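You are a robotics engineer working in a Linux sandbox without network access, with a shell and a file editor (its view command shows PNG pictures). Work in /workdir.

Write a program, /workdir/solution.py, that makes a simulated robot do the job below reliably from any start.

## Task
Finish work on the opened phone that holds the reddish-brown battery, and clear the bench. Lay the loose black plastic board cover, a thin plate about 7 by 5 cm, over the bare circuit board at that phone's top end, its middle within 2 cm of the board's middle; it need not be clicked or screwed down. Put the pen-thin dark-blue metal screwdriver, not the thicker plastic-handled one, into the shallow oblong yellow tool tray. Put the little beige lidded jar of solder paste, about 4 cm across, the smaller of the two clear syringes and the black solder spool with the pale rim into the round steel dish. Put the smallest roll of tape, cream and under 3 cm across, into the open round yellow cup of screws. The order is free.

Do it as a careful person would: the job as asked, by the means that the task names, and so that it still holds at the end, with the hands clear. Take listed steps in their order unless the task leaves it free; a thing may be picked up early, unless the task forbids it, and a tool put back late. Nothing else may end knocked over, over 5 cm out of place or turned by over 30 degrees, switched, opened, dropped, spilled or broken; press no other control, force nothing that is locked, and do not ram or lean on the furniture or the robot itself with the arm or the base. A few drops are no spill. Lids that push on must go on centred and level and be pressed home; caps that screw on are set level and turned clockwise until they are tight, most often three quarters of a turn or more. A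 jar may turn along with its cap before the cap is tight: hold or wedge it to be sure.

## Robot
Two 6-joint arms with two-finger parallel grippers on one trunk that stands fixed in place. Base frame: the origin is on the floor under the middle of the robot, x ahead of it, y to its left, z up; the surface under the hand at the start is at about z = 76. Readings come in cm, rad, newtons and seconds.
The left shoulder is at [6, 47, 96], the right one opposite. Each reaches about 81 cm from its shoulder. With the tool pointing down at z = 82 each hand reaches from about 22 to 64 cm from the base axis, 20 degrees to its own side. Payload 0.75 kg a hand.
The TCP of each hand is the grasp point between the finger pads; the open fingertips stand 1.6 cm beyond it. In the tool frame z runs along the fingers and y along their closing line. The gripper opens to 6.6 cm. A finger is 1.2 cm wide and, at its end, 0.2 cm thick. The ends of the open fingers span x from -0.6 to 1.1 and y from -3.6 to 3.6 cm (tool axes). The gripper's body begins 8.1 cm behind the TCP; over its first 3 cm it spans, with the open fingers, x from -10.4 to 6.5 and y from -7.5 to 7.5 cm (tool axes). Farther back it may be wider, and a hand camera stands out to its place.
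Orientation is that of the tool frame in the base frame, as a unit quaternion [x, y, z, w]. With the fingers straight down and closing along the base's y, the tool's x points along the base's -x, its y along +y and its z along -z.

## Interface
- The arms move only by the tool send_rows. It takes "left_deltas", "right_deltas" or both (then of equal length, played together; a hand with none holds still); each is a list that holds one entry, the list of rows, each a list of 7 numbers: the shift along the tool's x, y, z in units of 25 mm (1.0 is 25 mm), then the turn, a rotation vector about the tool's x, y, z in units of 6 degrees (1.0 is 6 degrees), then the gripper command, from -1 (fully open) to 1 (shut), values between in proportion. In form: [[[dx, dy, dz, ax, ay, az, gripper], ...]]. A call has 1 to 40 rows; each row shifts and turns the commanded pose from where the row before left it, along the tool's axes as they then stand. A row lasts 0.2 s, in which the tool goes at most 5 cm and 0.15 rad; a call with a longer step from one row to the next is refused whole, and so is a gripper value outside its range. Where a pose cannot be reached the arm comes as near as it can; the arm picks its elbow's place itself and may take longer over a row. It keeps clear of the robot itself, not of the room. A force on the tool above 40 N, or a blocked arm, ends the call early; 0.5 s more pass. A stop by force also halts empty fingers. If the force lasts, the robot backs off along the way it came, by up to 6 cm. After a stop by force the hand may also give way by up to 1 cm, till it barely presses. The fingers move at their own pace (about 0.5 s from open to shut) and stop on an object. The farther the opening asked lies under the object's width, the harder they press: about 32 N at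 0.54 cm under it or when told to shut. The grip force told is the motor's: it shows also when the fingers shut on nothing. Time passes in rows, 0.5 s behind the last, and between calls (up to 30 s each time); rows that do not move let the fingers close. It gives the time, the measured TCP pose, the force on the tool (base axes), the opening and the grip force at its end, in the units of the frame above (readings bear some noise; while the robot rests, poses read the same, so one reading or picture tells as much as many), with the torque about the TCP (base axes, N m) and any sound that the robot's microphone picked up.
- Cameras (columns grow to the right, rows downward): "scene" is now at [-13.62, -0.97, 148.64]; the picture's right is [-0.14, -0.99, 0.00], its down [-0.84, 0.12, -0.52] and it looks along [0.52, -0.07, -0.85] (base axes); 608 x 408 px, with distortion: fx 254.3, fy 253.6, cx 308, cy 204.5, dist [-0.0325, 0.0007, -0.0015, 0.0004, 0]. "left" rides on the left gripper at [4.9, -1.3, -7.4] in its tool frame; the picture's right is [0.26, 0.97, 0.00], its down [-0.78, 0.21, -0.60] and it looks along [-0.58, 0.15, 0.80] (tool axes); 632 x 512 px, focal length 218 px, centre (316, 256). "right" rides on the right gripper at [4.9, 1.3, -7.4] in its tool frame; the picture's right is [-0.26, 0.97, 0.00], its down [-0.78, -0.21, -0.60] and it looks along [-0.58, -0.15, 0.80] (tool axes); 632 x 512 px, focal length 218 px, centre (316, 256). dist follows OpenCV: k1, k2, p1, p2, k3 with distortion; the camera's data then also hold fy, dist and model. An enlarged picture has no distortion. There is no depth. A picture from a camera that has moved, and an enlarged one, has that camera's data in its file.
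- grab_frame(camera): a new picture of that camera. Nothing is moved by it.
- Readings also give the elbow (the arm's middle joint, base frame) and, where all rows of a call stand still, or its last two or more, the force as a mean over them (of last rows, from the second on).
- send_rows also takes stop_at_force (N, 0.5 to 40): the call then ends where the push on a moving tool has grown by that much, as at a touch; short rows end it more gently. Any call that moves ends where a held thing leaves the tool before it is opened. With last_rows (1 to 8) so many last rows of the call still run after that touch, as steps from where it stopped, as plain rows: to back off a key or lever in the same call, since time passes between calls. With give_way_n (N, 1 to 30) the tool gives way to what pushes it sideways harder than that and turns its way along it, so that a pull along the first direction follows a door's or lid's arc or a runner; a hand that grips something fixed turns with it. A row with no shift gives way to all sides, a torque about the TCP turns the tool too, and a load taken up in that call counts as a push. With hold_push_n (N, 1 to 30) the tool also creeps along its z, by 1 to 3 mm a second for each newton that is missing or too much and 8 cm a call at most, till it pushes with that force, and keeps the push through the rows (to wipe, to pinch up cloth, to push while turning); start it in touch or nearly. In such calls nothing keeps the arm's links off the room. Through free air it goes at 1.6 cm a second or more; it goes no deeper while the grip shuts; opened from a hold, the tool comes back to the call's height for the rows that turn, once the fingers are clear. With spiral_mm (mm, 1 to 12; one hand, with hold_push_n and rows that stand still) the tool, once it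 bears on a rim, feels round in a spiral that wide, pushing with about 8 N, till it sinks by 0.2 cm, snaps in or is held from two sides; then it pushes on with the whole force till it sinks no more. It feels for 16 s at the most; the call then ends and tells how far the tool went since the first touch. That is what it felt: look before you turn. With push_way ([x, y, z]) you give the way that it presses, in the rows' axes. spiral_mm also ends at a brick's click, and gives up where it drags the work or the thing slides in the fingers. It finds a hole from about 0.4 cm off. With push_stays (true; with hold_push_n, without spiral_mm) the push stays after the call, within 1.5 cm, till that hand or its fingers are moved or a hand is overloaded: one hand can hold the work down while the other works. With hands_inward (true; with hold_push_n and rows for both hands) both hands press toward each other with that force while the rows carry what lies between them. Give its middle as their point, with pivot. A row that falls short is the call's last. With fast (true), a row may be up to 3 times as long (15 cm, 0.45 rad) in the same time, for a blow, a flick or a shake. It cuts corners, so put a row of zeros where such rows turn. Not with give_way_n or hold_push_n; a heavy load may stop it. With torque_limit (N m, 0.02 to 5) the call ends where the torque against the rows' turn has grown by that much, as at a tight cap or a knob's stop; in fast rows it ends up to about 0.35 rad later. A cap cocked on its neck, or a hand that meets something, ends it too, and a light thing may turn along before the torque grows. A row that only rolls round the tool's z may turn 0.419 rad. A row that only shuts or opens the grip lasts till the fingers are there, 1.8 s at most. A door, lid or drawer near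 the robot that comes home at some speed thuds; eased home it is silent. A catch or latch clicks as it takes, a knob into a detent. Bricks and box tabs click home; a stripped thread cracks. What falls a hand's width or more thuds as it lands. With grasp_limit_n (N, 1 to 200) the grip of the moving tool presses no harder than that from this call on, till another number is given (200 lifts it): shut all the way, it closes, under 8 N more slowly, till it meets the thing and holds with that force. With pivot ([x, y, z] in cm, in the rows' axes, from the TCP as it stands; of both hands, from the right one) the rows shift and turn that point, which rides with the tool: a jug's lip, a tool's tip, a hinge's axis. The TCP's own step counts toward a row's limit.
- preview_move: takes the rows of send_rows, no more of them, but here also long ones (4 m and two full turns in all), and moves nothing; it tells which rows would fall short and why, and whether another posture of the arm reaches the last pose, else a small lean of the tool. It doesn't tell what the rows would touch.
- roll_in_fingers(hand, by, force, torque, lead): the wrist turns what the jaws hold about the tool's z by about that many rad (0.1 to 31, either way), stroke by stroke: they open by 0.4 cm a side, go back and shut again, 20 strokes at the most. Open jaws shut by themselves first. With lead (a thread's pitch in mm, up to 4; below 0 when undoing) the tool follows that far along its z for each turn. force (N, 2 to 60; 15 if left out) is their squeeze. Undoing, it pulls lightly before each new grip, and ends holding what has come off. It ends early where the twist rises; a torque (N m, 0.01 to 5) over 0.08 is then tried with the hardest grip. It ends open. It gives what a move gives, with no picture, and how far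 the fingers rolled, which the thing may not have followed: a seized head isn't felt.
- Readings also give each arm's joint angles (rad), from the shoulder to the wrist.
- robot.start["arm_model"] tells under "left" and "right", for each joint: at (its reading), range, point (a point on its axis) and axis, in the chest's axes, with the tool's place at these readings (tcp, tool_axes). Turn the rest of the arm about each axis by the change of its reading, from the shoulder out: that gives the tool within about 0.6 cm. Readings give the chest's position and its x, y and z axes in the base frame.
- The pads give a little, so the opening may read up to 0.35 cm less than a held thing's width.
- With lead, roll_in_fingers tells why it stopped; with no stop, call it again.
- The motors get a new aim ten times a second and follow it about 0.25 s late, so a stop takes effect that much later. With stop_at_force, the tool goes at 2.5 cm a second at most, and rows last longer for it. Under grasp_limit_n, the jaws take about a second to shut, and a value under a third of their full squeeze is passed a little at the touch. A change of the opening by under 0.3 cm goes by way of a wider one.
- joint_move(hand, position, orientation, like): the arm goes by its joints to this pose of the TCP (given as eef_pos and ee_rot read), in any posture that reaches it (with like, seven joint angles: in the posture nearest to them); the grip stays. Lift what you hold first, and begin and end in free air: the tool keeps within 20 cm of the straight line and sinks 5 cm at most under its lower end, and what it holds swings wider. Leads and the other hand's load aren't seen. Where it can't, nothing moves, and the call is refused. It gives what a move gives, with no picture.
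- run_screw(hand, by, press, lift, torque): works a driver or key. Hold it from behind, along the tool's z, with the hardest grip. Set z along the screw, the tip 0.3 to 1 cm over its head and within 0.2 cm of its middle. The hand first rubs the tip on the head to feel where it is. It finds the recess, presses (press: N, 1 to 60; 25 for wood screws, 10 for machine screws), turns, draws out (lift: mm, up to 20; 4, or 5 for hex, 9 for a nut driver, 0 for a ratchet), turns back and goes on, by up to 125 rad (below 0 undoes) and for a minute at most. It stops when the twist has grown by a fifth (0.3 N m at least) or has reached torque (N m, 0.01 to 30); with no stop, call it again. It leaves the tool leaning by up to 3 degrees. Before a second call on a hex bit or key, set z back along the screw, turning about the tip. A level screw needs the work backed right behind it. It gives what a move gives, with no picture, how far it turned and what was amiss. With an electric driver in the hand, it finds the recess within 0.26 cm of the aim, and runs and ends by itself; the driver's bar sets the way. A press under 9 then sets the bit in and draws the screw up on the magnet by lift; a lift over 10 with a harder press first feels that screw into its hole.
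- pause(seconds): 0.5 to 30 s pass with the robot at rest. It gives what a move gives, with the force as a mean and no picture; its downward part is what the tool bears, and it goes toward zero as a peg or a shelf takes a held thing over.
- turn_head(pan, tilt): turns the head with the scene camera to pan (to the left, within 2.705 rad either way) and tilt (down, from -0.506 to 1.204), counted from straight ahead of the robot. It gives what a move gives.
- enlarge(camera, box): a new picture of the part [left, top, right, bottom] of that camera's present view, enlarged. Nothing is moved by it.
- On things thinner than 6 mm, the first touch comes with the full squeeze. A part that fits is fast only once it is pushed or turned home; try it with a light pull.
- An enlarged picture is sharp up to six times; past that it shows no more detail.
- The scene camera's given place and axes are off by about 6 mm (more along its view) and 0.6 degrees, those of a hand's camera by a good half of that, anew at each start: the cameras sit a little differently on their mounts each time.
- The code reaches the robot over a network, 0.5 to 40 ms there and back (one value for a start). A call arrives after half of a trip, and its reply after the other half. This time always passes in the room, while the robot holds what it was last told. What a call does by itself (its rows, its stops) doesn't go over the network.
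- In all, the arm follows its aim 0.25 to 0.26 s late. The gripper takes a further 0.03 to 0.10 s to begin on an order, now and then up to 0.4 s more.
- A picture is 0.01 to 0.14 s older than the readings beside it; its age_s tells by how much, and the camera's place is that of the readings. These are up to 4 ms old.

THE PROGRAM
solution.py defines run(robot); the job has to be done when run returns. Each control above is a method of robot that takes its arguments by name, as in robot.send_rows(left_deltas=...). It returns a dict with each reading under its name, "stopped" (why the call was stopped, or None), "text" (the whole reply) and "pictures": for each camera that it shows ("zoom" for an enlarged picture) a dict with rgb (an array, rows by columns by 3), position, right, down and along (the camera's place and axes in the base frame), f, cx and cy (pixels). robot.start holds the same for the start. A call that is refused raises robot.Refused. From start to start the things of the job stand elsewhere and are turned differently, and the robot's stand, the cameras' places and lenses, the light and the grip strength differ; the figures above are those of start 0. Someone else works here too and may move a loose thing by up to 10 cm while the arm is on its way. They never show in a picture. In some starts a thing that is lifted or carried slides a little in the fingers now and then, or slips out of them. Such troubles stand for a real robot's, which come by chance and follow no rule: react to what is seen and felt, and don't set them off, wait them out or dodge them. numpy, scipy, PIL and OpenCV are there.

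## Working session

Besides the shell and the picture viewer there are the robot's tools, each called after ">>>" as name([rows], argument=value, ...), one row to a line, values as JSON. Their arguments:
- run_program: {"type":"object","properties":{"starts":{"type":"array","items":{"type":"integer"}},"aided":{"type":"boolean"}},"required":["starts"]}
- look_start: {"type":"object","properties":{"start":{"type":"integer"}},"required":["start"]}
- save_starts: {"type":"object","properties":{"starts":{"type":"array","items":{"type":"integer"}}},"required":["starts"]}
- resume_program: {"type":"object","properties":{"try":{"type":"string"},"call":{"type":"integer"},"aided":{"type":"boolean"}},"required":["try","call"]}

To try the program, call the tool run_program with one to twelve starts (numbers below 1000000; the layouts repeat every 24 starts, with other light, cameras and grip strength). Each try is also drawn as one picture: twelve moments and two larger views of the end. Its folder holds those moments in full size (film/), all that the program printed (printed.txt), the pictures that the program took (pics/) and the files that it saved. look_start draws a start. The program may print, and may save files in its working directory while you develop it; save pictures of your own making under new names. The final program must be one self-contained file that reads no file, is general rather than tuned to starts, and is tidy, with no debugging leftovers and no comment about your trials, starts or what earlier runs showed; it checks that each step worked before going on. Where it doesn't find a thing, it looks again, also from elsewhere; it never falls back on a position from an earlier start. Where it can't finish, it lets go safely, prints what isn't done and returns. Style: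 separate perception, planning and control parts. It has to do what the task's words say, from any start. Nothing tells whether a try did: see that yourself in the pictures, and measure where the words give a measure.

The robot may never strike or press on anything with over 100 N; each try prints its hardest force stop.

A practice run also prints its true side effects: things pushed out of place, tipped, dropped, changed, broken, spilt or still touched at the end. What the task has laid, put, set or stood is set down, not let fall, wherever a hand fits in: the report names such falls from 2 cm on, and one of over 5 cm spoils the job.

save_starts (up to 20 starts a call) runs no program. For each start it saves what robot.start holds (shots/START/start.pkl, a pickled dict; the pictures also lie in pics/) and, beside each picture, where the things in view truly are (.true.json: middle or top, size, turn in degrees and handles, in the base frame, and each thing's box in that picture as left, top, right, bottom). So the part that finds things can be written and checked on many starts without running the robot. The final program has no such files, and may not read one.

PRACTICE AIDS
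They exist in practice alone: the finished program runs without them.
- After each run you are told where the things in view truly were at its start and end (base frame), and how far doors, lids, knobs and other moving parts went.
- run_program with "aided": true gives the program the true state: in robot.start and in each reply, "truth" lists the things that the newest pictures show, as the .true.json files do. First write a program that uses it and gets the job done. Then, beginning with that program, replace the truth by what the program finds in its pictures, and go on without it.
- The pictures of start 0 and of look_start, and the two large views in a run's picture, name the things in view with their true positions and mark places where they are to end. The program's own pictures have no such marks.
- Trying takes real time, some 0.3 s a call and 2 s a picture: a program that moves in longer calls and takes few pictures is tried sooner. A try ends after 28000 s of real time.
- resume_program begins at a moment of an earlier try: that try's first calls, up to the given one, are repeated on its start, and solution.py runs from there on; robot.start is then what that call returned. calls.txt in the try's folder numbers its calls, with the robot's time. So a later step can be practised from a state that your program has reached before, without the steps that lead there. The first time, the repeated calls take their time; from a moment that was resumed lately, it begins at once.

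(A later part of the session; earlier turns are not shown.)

View /workdir/v/a.png

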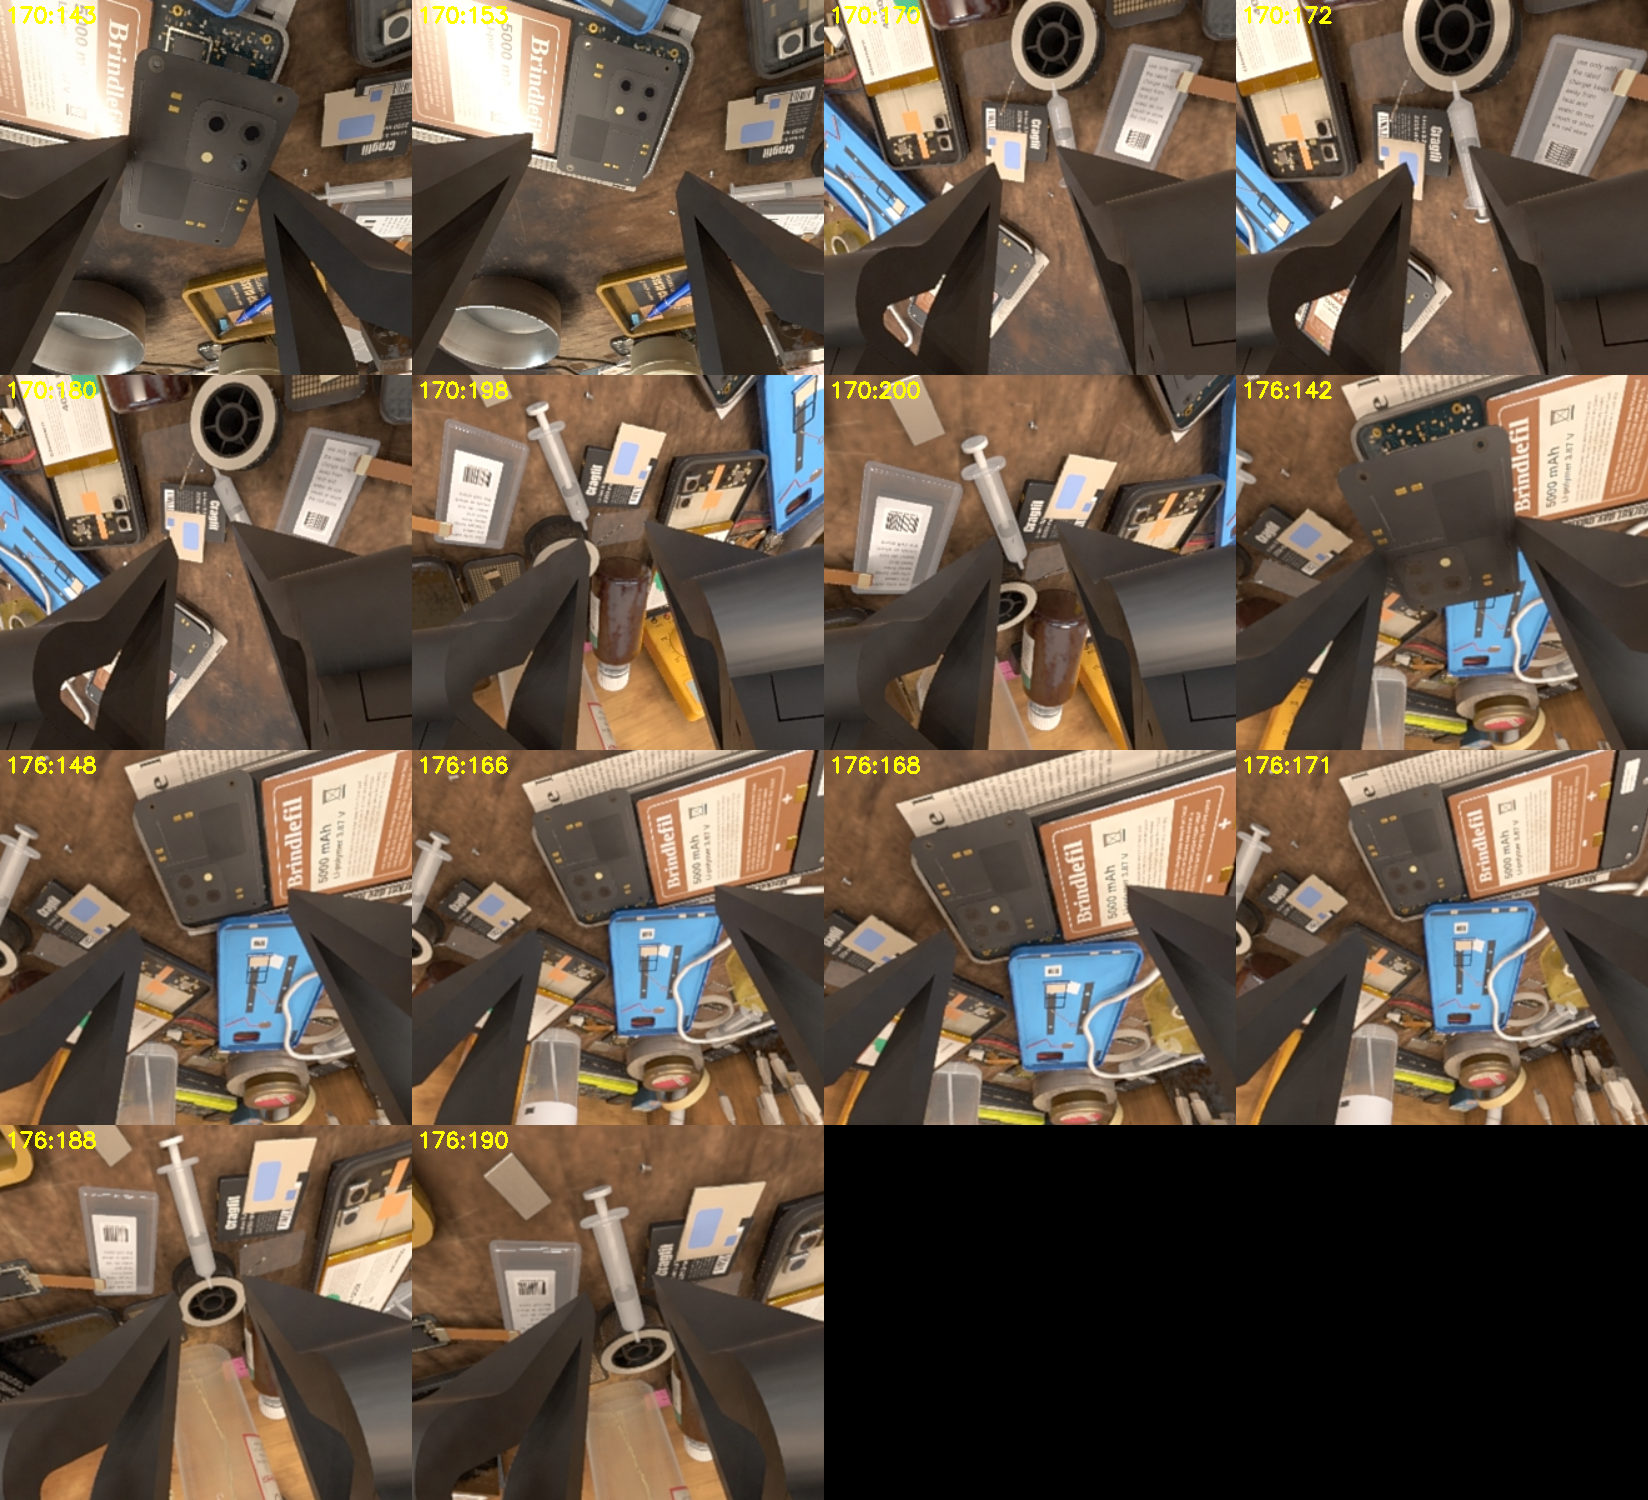

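```bash
cd /workdir && md5sum solution.py core.py && wc -l solution.py && ls runs | tail -5
```

```text
ff841b4f858b94101b9489a69719b941  solution.py
ff841b4f858b94101b9489a69719b941  core.py
2195 solution.py
038_start171
038_start172
038_start173
038_start175
038_start176
```

>>> run_program(starts=[177,178,179,191,195,199])

```text
start 177: the program ran to its end; ended at 333 s after 244 calls; force stops 0; side effects: none; picture: runs/039_start177/film.png
truly, at the start (base frame, cm): board cover middle [30.0, 4.0, 76.1], turned -90.0 degrees; opened phone middle [38.8, 10.8, 76.4], turned -125.0 degrees; solder paste jar middle [26.5, 12.0, 77.4], turned -90.0 degrees; steel dish middle [27.6, -5.2, 77.8], turned 84.0 degrees; precision screwdriver middle [40.2, 0.4, 76.5], turned 68.0 degrees; tool tray middle [41.8, -8.6, 76.7], turned -90.0 degrees; solder spool middle [54.6, 0.9, 77.5], turned -90.0 degrees; small tape roll middle [36.4, 0.3, 76.5], turned -89.0 degrees; screw cup middle [41.2, 23.7, 77.7], turned -90.0 degrees; earbud wire middle [36.9, 30.0, 110.2]; earbud middle [37.0, 29.8, 104.9], turned -92.0 degrees; neckband pod middle [36.8, 30.0, 117.2], turned -180.0 degrees; neckband pod middle [33.1, 31.0, 102.9], turned 138.0 degrees; neckband earphones middle [34.2, 30.7, 118.6]; lid middle [39.2, -15.7, 80.5], turned 75.0 degrees; flux tub middle [39.2, -15.7, 79.4], turned 75.0 degrees
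truly, at the end (base frame, cm): board cover middle [42.3, 7.4, 77.0], turned -125.0 degrees; opened phone middle [38.8, 10.8, 76.4], turned -125.0 degrees; solder paste jar middle [30.0, -4.8, 77.8], turned -150.0 degrees; steel dish middle [27.5, -5.1, 77.8], turned 84.0 degrees; precision screwdriver middle [41.6, -9.1, 77.1], turned 126.0 degrees; tool tray middle [41.8, -8.6, 76.7], turned -90.0 degrees; small syringe middle [27.8, -7.4, 76.8], turned -98.0 degrees; solder spool middle [25.8, -4.0, 77.9], turned 4.0 degrees; small tape roll middle [41.3, 23.9, 77.0], turned -20.0 degrees; screw cup middle [41.1, 23.7, 77.7], turned -90.0 degrees; neckband pod middle [33.1, 31.0, 102.9], turned 138.0 degrees; earbud middle [37.0, 29.8, 104.9], turned -92.0 degrees; iron cord middle [26.2, -21.4, 75.6]; soldering iron middle [31.2, -38.4, 78.6], turned -110.0 degrees; charging cable middle [40.8, 34.0, 104.4]; phone plug middle [31.2, 29.6, 76.3], turned 2.0 degrees
truly, parts that move: heat dial turns from -110 (shut) to 110 (open) degrees: -110 at the start, -110 to -110 on the way, -110 at the end; syringe plunger slides from 0 (shut) to 25 (open) mm: -0 at the start, -0 to -0 on the way, 0 at the end; right bench drawer slides from 0 (shut) to 277 (open) mm: 0 at the start, 0 to 0 on the way, 0 at the end; phone power key slides from 0 (shut) to 1 (open) mm: -0 at the start, -0 to -0 on the way, -0 at the end
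All six things are in their places.

start 178: the program ran to its end; ended at 377 s after 275 calls; force stops 0; side effects: none; picture: runs/039_start178/film.png
truly, at the start (base frame, cm): board cover middle [30.0, 4.0, 76.1], turned -90.0 degrees; opened phone middle [38.8, 10.8, 76.4], turned -125.0 degrees; solder paste jar middle [26.5, 12.0, 77.4], turned -90.0 degrees; steel dish middle [27.9, -8.0, 77.8], turned 83.0 degrees; precision screwdriver middle [40.2, 0.4, 76.5], turned 68.0 degrees; tool tray middle [41.8, -8.6, 76.7], turned -90.0 degrees; solder spool middle [54.6, 0.9, 77.5], turned -90.0 degrees; small tape roll middle [36.4, 0.3, 76.5], turned -89.0 degrees; screw cup middle [41.2, 23.7, 77.7], turned -90.0 degrees; neckband pod middle [33.1, 31.0, 102.9], turned 138.0 degrees; earbud middle [37.0, 29.8, 104.9], turned -92.0 degrees; earbud wire middle [36.9, 30.0, 110.2]; neckband pod middle [36.8, 30.0, 117.2], turned -180.0 degrees; neckband earphones middle [34.2, 30.7, 118.6]; lid middle [39.2, -15.7, 80.5], turned 75.0 degrees; flux tub middle [39.2, -15.7, 79.4], turned 75.0 degrees
truly, at the end (base frame, cm): board cover middle [42.8, 7.4, 76.8], turned -126.0 degrees; opened phone middle [38.8, 10.8, 76.4], turned -125.0 degrees; solder paste jar middle [26.1, -6.8, 77.8], turned -26.0 degrees; steel dish middle [28.4, -7.4, 77.8], turned 87.0 degrees; precision screwdriver middle [41.6, -8.8, 77.2], turned 126.0 degrees; tool tray middle [41.8, -8.6, 76.7], turned -90.0 degrees; small syringe middle [29.0, -9.8, 76.9], turned -90.0 degrees; solder spool middle [30.3, -6.8, 77.9], turned -135.0 degrees; small tape roll middle [41.6, 24.0, 77.1], turned -46.0 degrees; screw cup middle [41.2, 23.7, 77.7],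 turned -90.0 degrees; neckband pod middle [33.1, 31.0, 102.9], turned 138.0 degrees; earbud middle [37.0, 29.8, 104.9], turned -92.0 degrees; iron cord middle [26.2, -21.4, 75.6]; charging cable middle [40.8, 34.0, 104.4]; soldering iron middle [31.2, -38.4, 78.6], turned -110.0 degrees; lid middle [26.1, -6.8, 78.9], turned -26.0 degrees
truly, parts that move: syringe plunger slides from 0 (shut) to 25 (open) mm: -0 at the start, -0 to -0 on the way, 0 at the end; right bench drawer slides from 0 (shut) to 277 (open) mm: 0 at the start, 0 to 0 on the way, 0 at the end; phone power key slides from 0 (shut) to 1 (open) mm: -0 at the start, -0 to -0 on the way, -0 at the end
All six things are in their places.

start 179: the program ran to its end; ended at 334 s after 246 calls; force stops 0; side effects: none; picture: runs/039_start179/film.png
truly, at the start (base frame, cm): board cover middle [30.0, 4.0, 76.1], turned -90.0 degrees; opened phone middle [38.8, 10.8, 76.4], turned -125.0 degrees; solder paste jar middle [26.5, 12.0, 77.4], turned -90.0 degrees; steel dish middle [28.8, -7.4, 77.8], turned 179.0 degrees; precision screwdriver middle [40.2, 0.4, 76.5], turned 68.0 degrees; tool tray middle [41.8, -8.6, 76.7], turned -90.0 degrees; small syringe middle [50.8, 0.3, 77.5], turned -88.0 degrees; solder spool middle [54.6, 0.9, 77.5], turned -90.0 degrees; small tape roll middle [36.4, 0.3, 76.5], turned -89.0 degrees; screw cup middle [41.2, 23.7, 77.7], turned -90.0 degrees; earbud wire middle [36.9, 30.0, 110.2]; earbud middle [37.0, 29.8, 104.9], turned -92.0 degrees; neckband pod middle [33.1, 31.0, 102.9], turned 138.0 degrees; neckband pod middle [36.8, 30.0, 117.2], turned -180.0 degrees; neckband earphones middle [34.2, 30.7, 118.6]; lid middle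 [39.2, -15.7, 80.5], turned 75.0 degrees
truly, at the end (base frame, cm): board cover middle [42.8, 7.3, 76.8], turned -124.0 degrees; opened phone middle [38.8, 10.8, 76.4], turned -125.0 degrees; solder paste jar middle [31.2, -6.9, 77.8], turned -150.0 degrees; steel dish middle [28.7, -7.3, 77.8], turned 178.0 degrees; precision screwdriver middle [41.7, -8.8, 77.2], turned 126.0 degrees; tool tray middle [41.8, -8.6, 76.7], turned -90.0 degrees; small syringe middle [29.1, -9.7, 76.9], turned -94.0 degrees; solder spool middle [27.1, -6.1, 77.9], turned 2.0 degrees; small tape roll middle [41.7, 23.9, 76.9], turned -5.0 degrees; screw cup middle [41.2, 23.7, 77.7], turned -90.0 degrees; neckband pod middle [33.1, 31.0, 102.9], turned 138.0 degrees; earbud middle [37.0, 29.8, 104.9], turned -92.0 degrees; neckband earphones middle [34.2, 30.7, 118.6]; earbud wire middle [36.9, 30.0, 110.2]; iron cord middle [26.2, -21.4, 75.6]; charging cable middle [40.8, 34.0, 104.4]
truly, parts that move: heat dial turns from -110 (shut) to 110 (open) degrees: -110 at the start, -110 to -110 on the way, -110 at the end; station power switch turns from 12 (shut) to -12 (open) degrees: 12 at the start, 12 to 12 on the way, 12 at the end; right bench drawer slides from 0 (shut) to 277 (open) mm: 0 at the start, 0 to 0 on the way, 0 at the end; syringe plunger slides from 0 (shut) to 25 (open) mm: -0 at the start, -0 to -0 on the way, 0 at the end; phone power key slides from 0 (shut) to 1 (open) mm: -0 at the start, -0 to -0 on the way, -0 at the end
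All six things are in their places.

start 191: the program ran to its end; ended at 336 s after 243 calls; force stops 0; side effects: none; picture: runs/039_start191/film.png
truly, at the start (base frame, cm): board cover middle [30.0, -1.0, 76.1], turned -90.0 degrees; opened phone middle [38.8, 5.8, 76.4], turned -125.0 degrees; solder paste jar middle [26.5, 7.0, 77.4], turned -90.0 degrees; steel dish middle [27.8, -13.5, 77.8], turned 8.0 degrees; precision screwdriver middle [40.2, -4.6, 76.5], turned 68.0 degrees; tool tray middle [41.8, -13.6, 76.7], turned -90.0 degrees; small syringe middle [50.8, -4.7, 77.5], turned -88.0 degrees; solder spool middle [54.6, -4.1, 77.5], turned -90.0 degrees; small tape roll middle [36.4, -4.7, 76.5], turned -89.0 degrees; screw cup middle [41.2, 18.7, 77.7], turned -90.0 degrees; neckband pod middle [33.1, 26.0, 102.9], turned 138.0 degrees; earbud middle [37.0, 24.8, 104.9], turned -92.0 degrees; charging cable middle [40.8, 29.0, 104.4]; phone plug middle [45.5, 26.3, 91.8], turned 116.0 degrees; lid middle [26.5, 7.0, 78.5], turned -90.0 degrees; 5000 mAh phone battery middle [37.5, 6.7, 76.7], turned -125.0 degrees
truly, at the end (base frame, cm): board cover middle [43.0, 2.7, 77.1], turned -125.0 degrees; opened phone middle [38.8, 5.8, 76.4], turned -125.0 degrees; solder paste jar middle [26.0, -13.3, 77.8], turned -30.0 degrees; steel dish middle [28.4, -13.1, 77.8], turned 10.0 degrees; precision screwdriver middle [41.6, -13.7, 77.2], turned 127.0 degrees; tool tray middle [41.8, -13.6, 76.7], turned -90.0 degrees; small syringe middle [29.2, -11.3, 76.8], turned -106.0 degrees; solder spool middle [30.3, -14.0, 77.9], turned -170.0 degrees; small tape roll middle [41.5, 18.9, 77.1], turned -28.0 degrees;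 screw cup middle [41.2, 18.7, 77.7], turned -90.0 degrees; neckband pod middle [33.1, 26.0, 102.9], turned 138.0 degrees; earbud middle [37.0, 24.8, 104.9], turned -92.0 degrees; earbud wire middle [36.9, 25.0, 110.2]; neckband earphones middle [34.2, 25.7, 118.6]; lid middle [26.0, -13.3, 78.9], turned -30.0 degrees; iron cord middle [26.2, -26.4, 75.6]
truly, parts that move: syringe plunger slides from 0 (shut) to 25 (open) mm: -0 at the start, -0 to -0 on the way, 0 at the end; right bench drawer slides from 0 (shut) to 277 (open) mm: 0 at the start, 0 to 0 on the way, 0 at the end
All six things are in their places.

start 195: the program ran to its end; ended at 364 s after 268 calls; force stops 0; side effects: none; picture: runs/039_start195/film.png
truly, at the start (base frame, cm): board cover middle [30.0, -6.0, 76.1], turned -90.0 degrees; opened phone middle [38.8, 0.8, 76.4], turned -125.0 degrees; solder paste jar middle [26.5, 2.0, 77.4], turned -90.0 degrees; steel dish middle [27.2, -15.4, 77.8], turned 0.0 degrees; precision screwdriver middle [40.2, -9.6, 76.5], turned 68.0 degrees; tool tray middle [41.8, -18.6, 76.7], turned -90.0 degrees; small syringe middle [50.7, -9.7, 77.5], turned -88.0 degrees; solder spool middle [54.6, -9.1, 77.5], turned -90.0 degrees; small tape roll middle [36.4, -9.7, 76.5], turned -89.0 degrees; screw cup middle [41.2, 13.7, 77.7], turned -90.0 degrees; neckband pod middle [33.1, 21.0, 102.9], turned 138.0 degrees; earbud middle [37.0, 19.8, 104.9], turned -92.0 degrees; charging cable middle [40.8, 24.0, 104.4]; lid middle [26.5, 2.0, 78.5], turned -90.0 degrees; neckband pod middle [36.8, 20.0, 117.2], turned -180.0 degrees; neckband earphones middle [34.2, 20.7, 118.6]
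truly, at the end (base frame, cm): board cover middle [42.9, -2.7, 76.8], turned -125.0 degrees; opened phone middle [38.9, 0.9, 76.4], turned -124.0 degrees; solder paste jar middle [26.9, -17.3, 77.8], turned -90.0 degrees; steel dish middle [27.2, -14.9, 77.8], turned 3.0 degrees; precision screwdriver middle [41.5, -18.8, 77.2], turned 126.0 degrees; tool tray middle [41.8, -18.6, 76.7], turned -90.0 degrees; small syringe middle [25.2, -13.8, 76.8], turned -19.0 degrees; solder spool middle [27.3, -13.4, 77.9], turned -54.0 degrees; small tape roll middle [41.8, 14.8, 76.9], turned -33.0 degrees; screw cup middle [41.2, 13.7, 77.7], turned -90.0 degrees; neckband pod middle [33.1, 21.0, 102.9], turned 138.0 degrees; earbud middle [37.0, 19.8, 104.9], turned -92.0 degrees; neckband earphones middle [34.2, 20.7, 118.6]; earbud wire middle [36.9, 20.0, 110.2]; lid middle [26.9, -17.3, 78.9], turned -90.0 degrees; syringe plunger middle [24.8, -15.1, 76.9], slid to 0.0 (shut 0.0, open 2.5)
truly, parts that move: right bench drawer slides from 0 (shut) to 277 (open) mm: 0 at the start, 0 to 0 on the way, 0 at the end; syringe plunger slides from 0 (shut) to 25 (open) mm: -0 at the start, -0 to -0 on the way, 0 at the end
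All six things are in their places.

start 199: the program ran to its end; ended at 325 s after 244 calls; force stops 0; side effects: none; picture: runs/039_start199/film.png
truly, at the start (base frame, cm): board cover middle [30.0, -1.0, 76.1], turned -90.0 degrees; opened phone middle [38.8, 5.8, 76.4], turned -125.0 degrees; solder paste jar middle [26.5, 7.0, 77.4], turned -90.0 degrees; steel dish middle [27.2, -12.6, 77.8], turned -90.0 degrees; precision screwdriver middle [40.2, -4.6, 76.5], turned 68.0 degrees; tool tray middle [41.8, -13.6, 76.7], turned -90.0 degrees; small syringe middle [50.8, -4.7, 77.5], turned -88.0 degrees; solder spool middle [54.6, -4.1, 77.5], turned -90.0 degrees; small tape roll middle [36.4, -4.7, 76.5], turned -89.0 degrees; screw cup middle [41.2, 18.7, 77.7], turned -90.0 degrees; earbud middle [37.0, 24.8, 104.9], turned -92.0 degrees; neckband pod middle [33.1, 26.0, 102.9], turned 138.0 degrees; earbud wire middle [36.9, 25.0, 110.2]; neckband pod middle [36.8, 25.0, 117.2], turned -180.0 degrees; charging cable middle [40.8, 29.0, 104.4]; neckband earphones middle [34.2, 25.7, 118.6]
truly, at the end (base frame, cm): board cover middle [42.6, 2.3, 76.8], turned -126.0 degrees; opened phone middle [38.8, 5.8, 76.4], turned -125.0 degrees; solder paste jar middle [30.1, -12.3, 77.8], turned -150.0 degrees; steel dish middle [27.6, -12.6, 77.8], turned -95.0 degrees; precision screwdriver middle [41.5, -13.8, 77.2], turned 127.0 degrees; tool tray middle [41.8, -13.6, 76.7], turned -90.0 degrees; small syringe middle [27.6, -14.8, 76.8], turned -100.0 degrees; solder spool middle [25.8, -11.9, 77.9], turned 6.0 degrees; small tape roll middle [41.4, 18.7, 77.1], turned -25.0 degrees; screw cup middle [41.2, 18.7, 77.7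], turned -90.0 degrees; neckband pod middle [33.1, 26.0, 102.9], turned 138.0 degrees; iron cord middle [26.2, -26.4, 75.6]; syringe plunger middle [26.3, -14.6, 76.9], slid to 0.0 (shut 0.0, open 2.5); charging cable middle [40.8, 29.0, 104.4]; lid middle [30.1, -12.3, 78.9], turned -150.0 degrees; phone plug middle [31.2, 24.6, 76.3], turned 2.0 degrees
truly, parts that move: syringe plunger slides from 0 (shut) to 25 (open) mm: -0 at the start, -0 to -0 on the way, 0 at the end; right bench drawer slides from 0 (shut) to 277 (open) mm: 0 at the start, 0 to 0 on the way, 0 at the end
All six things are in their places.
```

```bash
cd /workdir && python3 - <<'E'
import numpy as np
# true end places copied from the run reports: cover, phone, jar, dish, driver, tray, syringe, spool, tape, cup
R={
177:[(42.3,7.4),(38.8,10.8),(30.0,-4.8),(27.5,-5.1),(41.6,-9.1),(41.8,-8.6),(27.8,-7.4),(25.8,-4.0),(41.3,23.9),(41.1,23.7)],
178:[(42.8,7.4),(38.8,10.8),(26.1,-6.8),(28.4,-7.4),(41.6,-8.8),(41.8,-8.6),(29.0,-9.8),(30.3,-6.8),(41.6,24.0),(41.2,23.7)],
179:[(42.8,7.3),(38.8,10.8),(31.2,-6.9),(28.7,-7.3),(41.7,-8.8),(41.8,-8.6),(29.1,-9.7),(27.1,-6.1),(41.7,23.9),(41.2,23.7)],
191:[(43.0,2.7),(38.8,5.8),(26.0,-13.3),(28.4,-13.1),(41.6,-13.7),(41.8,-13.6),(29.2,-11.3),(30.3,-14.0),(41.5,18.9),(41.2,18.7)],
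195:[(42.9,-2.7),(38.9,0.9),(26.9,-17.3),(27.2,-14.9),(41.5,-18.8),(41.8,-18.6),(25.2,-13.8),(27.3,-13.4),(41.8,14.8),(41.2,13.7)],
199:[(42.6,2.3),(38.8,5.8),(30.1,-12.3),(27.6,-12.6),(41.5,-13.8),(41.8,-13.6),(27.6,-14.8),(25.8,-11.9),(41.4,18.7),(41.2,18.7)]}
for s,v in R.items():
    c,p,j,d,dr,t,sy,sp,ta,cu=map(np.array,v)
    n=np.linalg.norm
    print(s,'cover-board %.1f'%n(c-(p+[4.0,-2.9])),'jar %.1f syr %.1f spool %.1f'%(n(j-d),n(sy-d),n(sp-d)),'driver %.1f'%n(dr-t),'tape %.1f'%n(ta-cu))
E
python3 t65.py 177 178 179 191 195 199 2>&1 | cut -c1-220 | head -80; cat t65.py | head -30
```

```text
177 cover-board 0.7 jar 2.5 syr 2.3 spool 2.0 driver 0.5 tape 0.3
178 cover-board 0.5 jar 2.4 syr 2.5 spool 2.0 driver 0.3 tape 0.5
179 cover-board 0.6 jar 2.5 syr 2.4 spool 2.0 driver 0.2 tape 0.5
191 cover-board 0.3 jar 2.4 syr 2.0 spool 2.1 driver 0.2 tape 0.4
195 cover-board 0.7 jar 2.4 syr 2.3 spool 1.5 driver 0.4 tape 1.3
199 cover-board 0.6 jar 2.5 syr 2.2 spool 1.9 driver 0.4 tape 0.2
runs/039_start177 JmgmgmgmJmgmgmgm | mmgmgmmmmmmmgmmmmmmgm | mmgmgmmmmmmgmmmmmmmgm | mmgmgmmmmmmgmmmmmmmgm | mmgmgmmmmmmgmmmmmmgm | mmgmgmmmmmmmgmmmmmmmgm | mmgmgmmmmmmgmmmmmmmgm |  []
runs/039_start178 JmgmgmgmJmgmgmgm | mmgmgmmmmmmmmgmmmmmmgm | mmgmgmmmmmmgmmmmmmmgm | mmgmgmmmmmmJmmmmgm | mmgmgmmmmmmgmmmmmmmgm | mmgmgmmmmmmmmgmmmmmmgm | mmgmgmmmmmgmmmmmmmgm | mmgmgmmmmmmgmmmmmmmgm |  []
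runs/039_start179 JmgmgmgmJmgmgmgm | mmgmgmmmmmmmgmmmmmmgm | mmgmgmmmmmmmmgmmmmmmmgm | mmgmgmmmmmmgmmmmmmgm | mmgmgmmmmmmmmgmmmmmmmgm | mmgmgmmmmmmmgmmmmmmmgm | mmgmgmmmmmgmmmmmmgm |  []
runs/039_start191 JmgmgmgmJmgmgmgm | mmgmgmmmmmmgmmmmmmgm | mmgmgmmmmmmmgmmmmmmmgm | mmgmgmmmmmmmgmmmmmgm | mmgmgmmmmmmgmmmmmmgm | mmgmgmmmmmmmgmmmmmmmgm | mmgmgmmmmmmmgmmmmmmgm |  []
runs/039_start195 JmgmgmgmJmgmgmgm | mmgmgmmmmmmgmmmmmmgm | mmgmgmmmmmmgmmmmmmmgm | mmgmgmmmmmmJmmmmgm | mmgmgmmmmmmgmmmmmmgm | mmgmgmmmmmmgmmmmmmgm | mmgmgmmmmmmgmmmmmmgm | mmgmgmmmmmgmmmmmmgm |  []
runs/039_start199 JmgmgmgmJmgmgmgm | mmgmgmmmmmmmgmmmmmmgm | mmgmgmmmmmmmgmmmmmmmgm | mmgmgmmmmmmgmmmmmgm | mmgmgmmmmmmmmgmmmmmmmgm | mmgmgmmmmmmmgmmmmmmgm | mmgmgmmmmmmgmmmmmmgm |  []
import sys,re,glob
for r in sys.argv[1:]:
    d=glob.glob(f'runs/*_start{r}')[-1]; L=[l.split() for l in open(d+'/calls.txt') if l[0].isdigit()]
    s=''.join({'send_rows':'m','grab_frame':'g','turn_head':'H','enlarge':'','joint_move':'J'}[l[3]] for l in L)
    print(d,re.sub('(Hg)+',' | ',s),[l for l in L if len(l)>4][:3])
```

View /workdir/runs/039_start178/film.png

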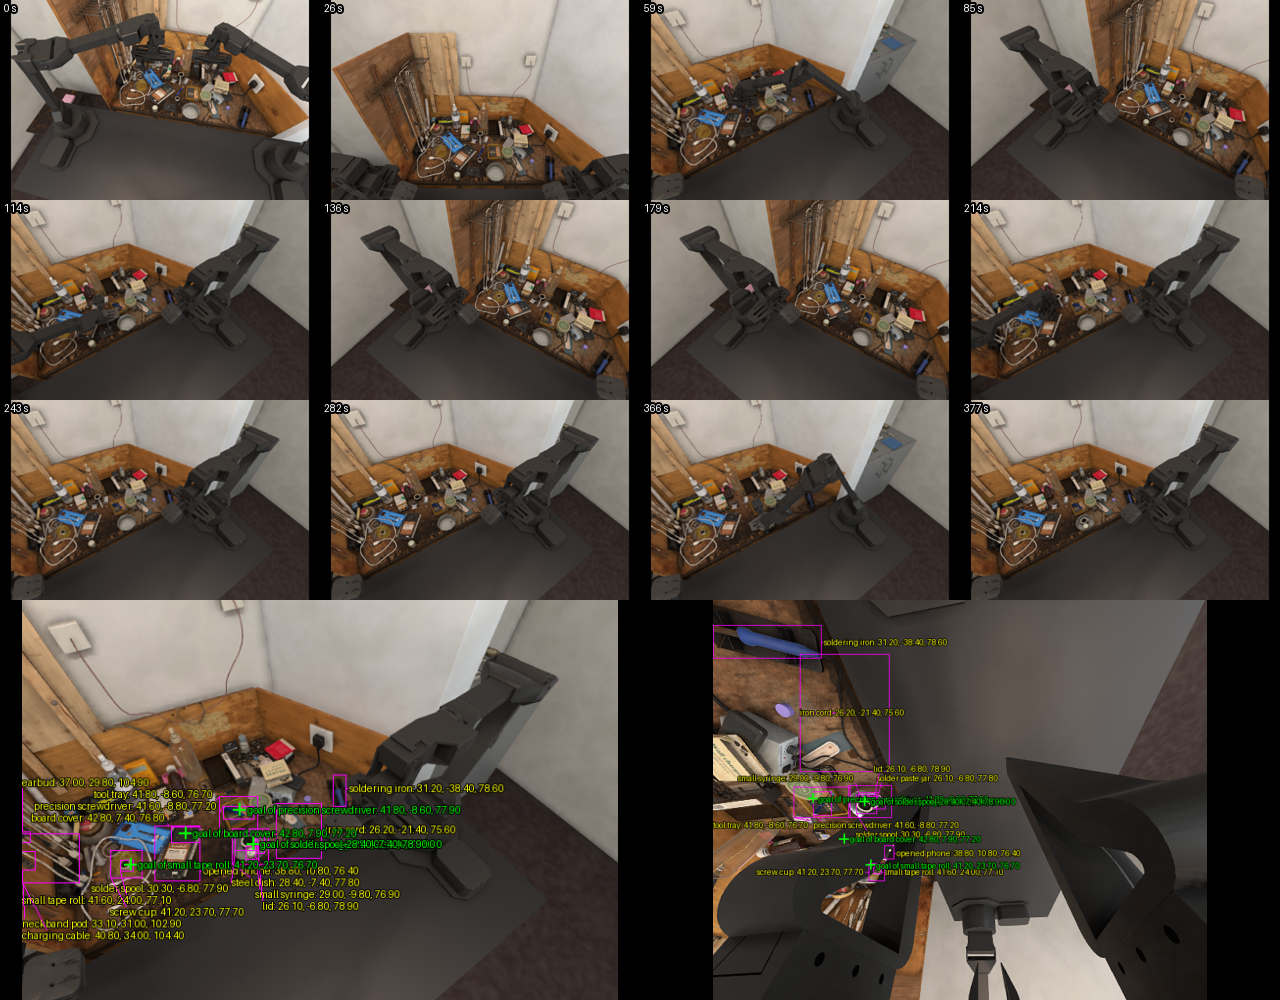

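View /workdir/runs/039_start195/film.png

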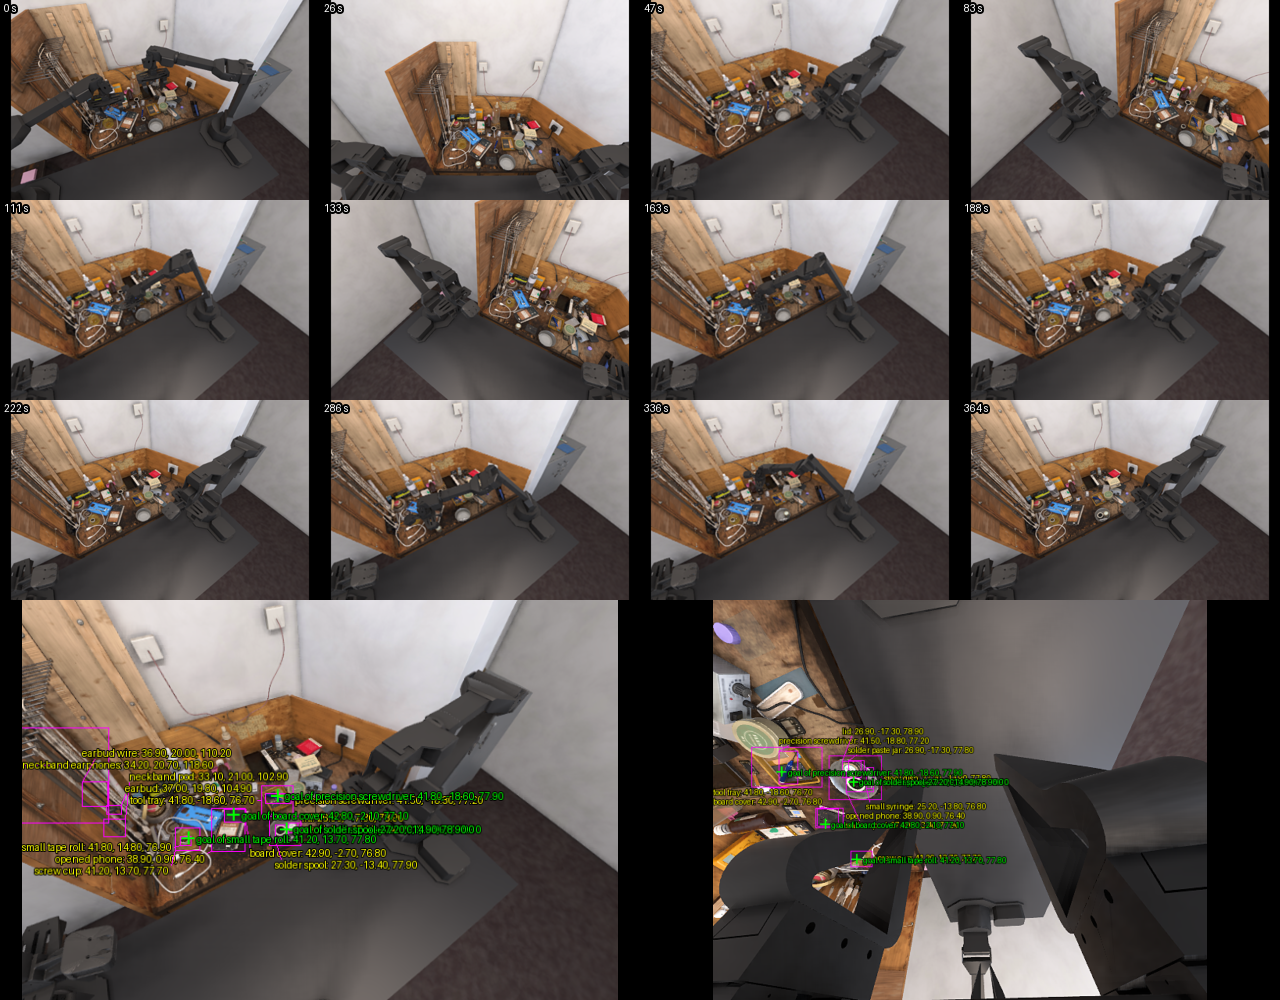

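```bash
cd /workdir && cat t66.py; for s in 178 195; do echo == $s; cat runs/039_start$s/printed.txt; grep -v -E "turn_head|enlarge" runs/039_start$s/calls.txt | awk '$1>=85 && $1<=150' | tr '\n' ';' | cut -c1-2500; echo; ls runs/039_start$s/pics | grep png | grep -E "left|right" | tr '\n' ' ' | cut -c1-1800; echo; done; grep -n "joint_move" solution.py
```

```text
import sys,glob,cv2,numpy as np
def hands(r):
    d=glob.glob(f'runs/*_start{r}')[-1]; return sorted(glob.glob(d+'/pics/*_left.png')+glob.glob(d+'/pics/*_right.png'))
ims=[]
for a in sys.argv[1:]:
    r,lo,hi=a.split(':')
    for p in hands(r):
        n=int(p.split('/')[-1][:3])
        if int(lo)<=n<=int(hi):
            im=cv2.imread(p)[90:390,150:480]; im=cv2.resize((255*(im/255.)**.75).astype(np.uint8),None,fx=1.25,fy=1.25); cv2.putText(im,f'{r}:{n}',(5,22),0,0.7,(0,255,255),2); ims.append(im)
while len(ims)%4: ims.append(0*ims[0])
cv2.imwrite('v/a.png',np.vstack([np.hstack(ims[i:i+4]) for i in range(0,len(ims),4)]))
== 178
All six things are in their places.
85 107.3 s grab_frame;86 108.8 s send_rows;87 109.8 s send_rows;88 110.7 s send_rows;89 111.9 s send_rows;90 113.5 s send_rows;91 118.3 s send_rows;92 118.3 s grab_frame;93 120.2 s send_rows;94 121.2 s send_rows;95 122.1 s send_rows;96 122.9 s send_rows;97 123.8 s send_rows;98 124.8 s send_rows;99 126.9 s send_rows;100 127.0 s grab_frame;101 134.4 s send_rows;103 136.2 s grab_frame;109 138.3 s grab_frame;114 149.1 s send_rows;115 153.8 s send_rows;116 153.9 s grab_frame;117 156.0 s send_rows;118 156.1 s grab_frame;119 157.7 s send_rows;120 158.6 s send_rows;121 159.6 s send_rows;122 161.2 s send_rows;123 162.9 s send_rows;124 165.4 s send_rows;125 166.2 s joint_move;126 167.1 s send_rows;127 167.9 s send_rows;128 170.1 s send_rows;129 172.2 s send_rows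;130 172.3 s grab_frame;131 177.7 s send_rows;133 179.5 s grab_frame;139 181.6 s grab_frame;144 192.1 s send_rows;145 199.1 s send_rows;146 199.1 s grab_frame;147 201.2 s send_rows;148 201.2 s grab_frame;149 203.0 s send_rows;150 203.9 s send_rows;

000_left.png 000_right.png 003_left.png 005_left.png 007_left.png 012_right.png 014_right.png 016_right.png 053_right.png 055_right.png 066_right.png 074_right.png 092_left.png 095_left.png 103_left.png 113_left.png 131_left.png 133_left.png 147_left.png 165_left.png 167_left.png 175_left.png 184_left.png 202_right.png 204_right.png 214_right.png 222_right.png 239_right.png 241_right.png 247_right.png 256_right.png 272_right.png 275_right.png 282_right.png 291_right.png 

== 195
All six things are in their places.
85 107.0 s send_rows;86 107.9 s send_rows;87 109.0 s send_rows;88 110.7 s send_rows;89 115.6 s send_rows;90 115.6 s grab_frame;91 117.6 s send_rows;92 118.5 s send_rows;93 119.4 s send_rows;94 120.2 s send_rows;95 121.7 s send_rows;96 123.2 s send_rows;97 125.3 s send_rows;98 125.3 s grab_frame;99 131.5 s send_rows;101 133.3 s grab_frame;107 135.3 s grab_frame;112 145.7 s send_rows;113 151.0 s send_rows;114 151.1 s grab_frame;115 153.1 s send_rows;116 153.1 s grab_frame;117 154.7 s send_rows;118 155.6 s send_rows;119 156.5 s send_rows;120 157.7 s send_rows;121 159.3 s send_rows;122 161.7 s send_rows;123 162.4 s joint_move;124 163.3 s send_rows;125 164.1 s send_rows;126 166.2 s send_rows;127 168.4 s send_rows;128 168.4 s grab_frame;129 174.1 s send_rows;131 175.9 s grab_frame;137 177.9 s grab_frame;142 188.2 s send_rows;143 193.2 s send_rows;144 193.2 s grab_frame;145 195.3 s send_rows;146 195.3 s grab_frame;147 196.8 s send_rows;148 197.7 s send_rows;149 198.7 s send_rows;150 199.8 s send_rows;

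000_left.png 000_right.png 003_left.png 005_left.png 007_left.png 012_right.png 014_right.png 016_right.png 053_right.png 055_right.png 064_right.png 072_right.png 090_right.png 093_right.png 101_right.png 111_right.png 129_right.png 131_right.png 145_right.png 163_right.png 165_right.png 173_right.png 181_right.png 198_right.png 200_right.png 208_right.png 216_right.png 233_right.png 235_right.png 242_right.png 250_right.png 266_right.png 269_right.png 275_right.png 283_right.png 

1755:        self.reply = call(self.robot, "joint_move", hand=self.name, position=goal[:3, 3].tolist(),
```

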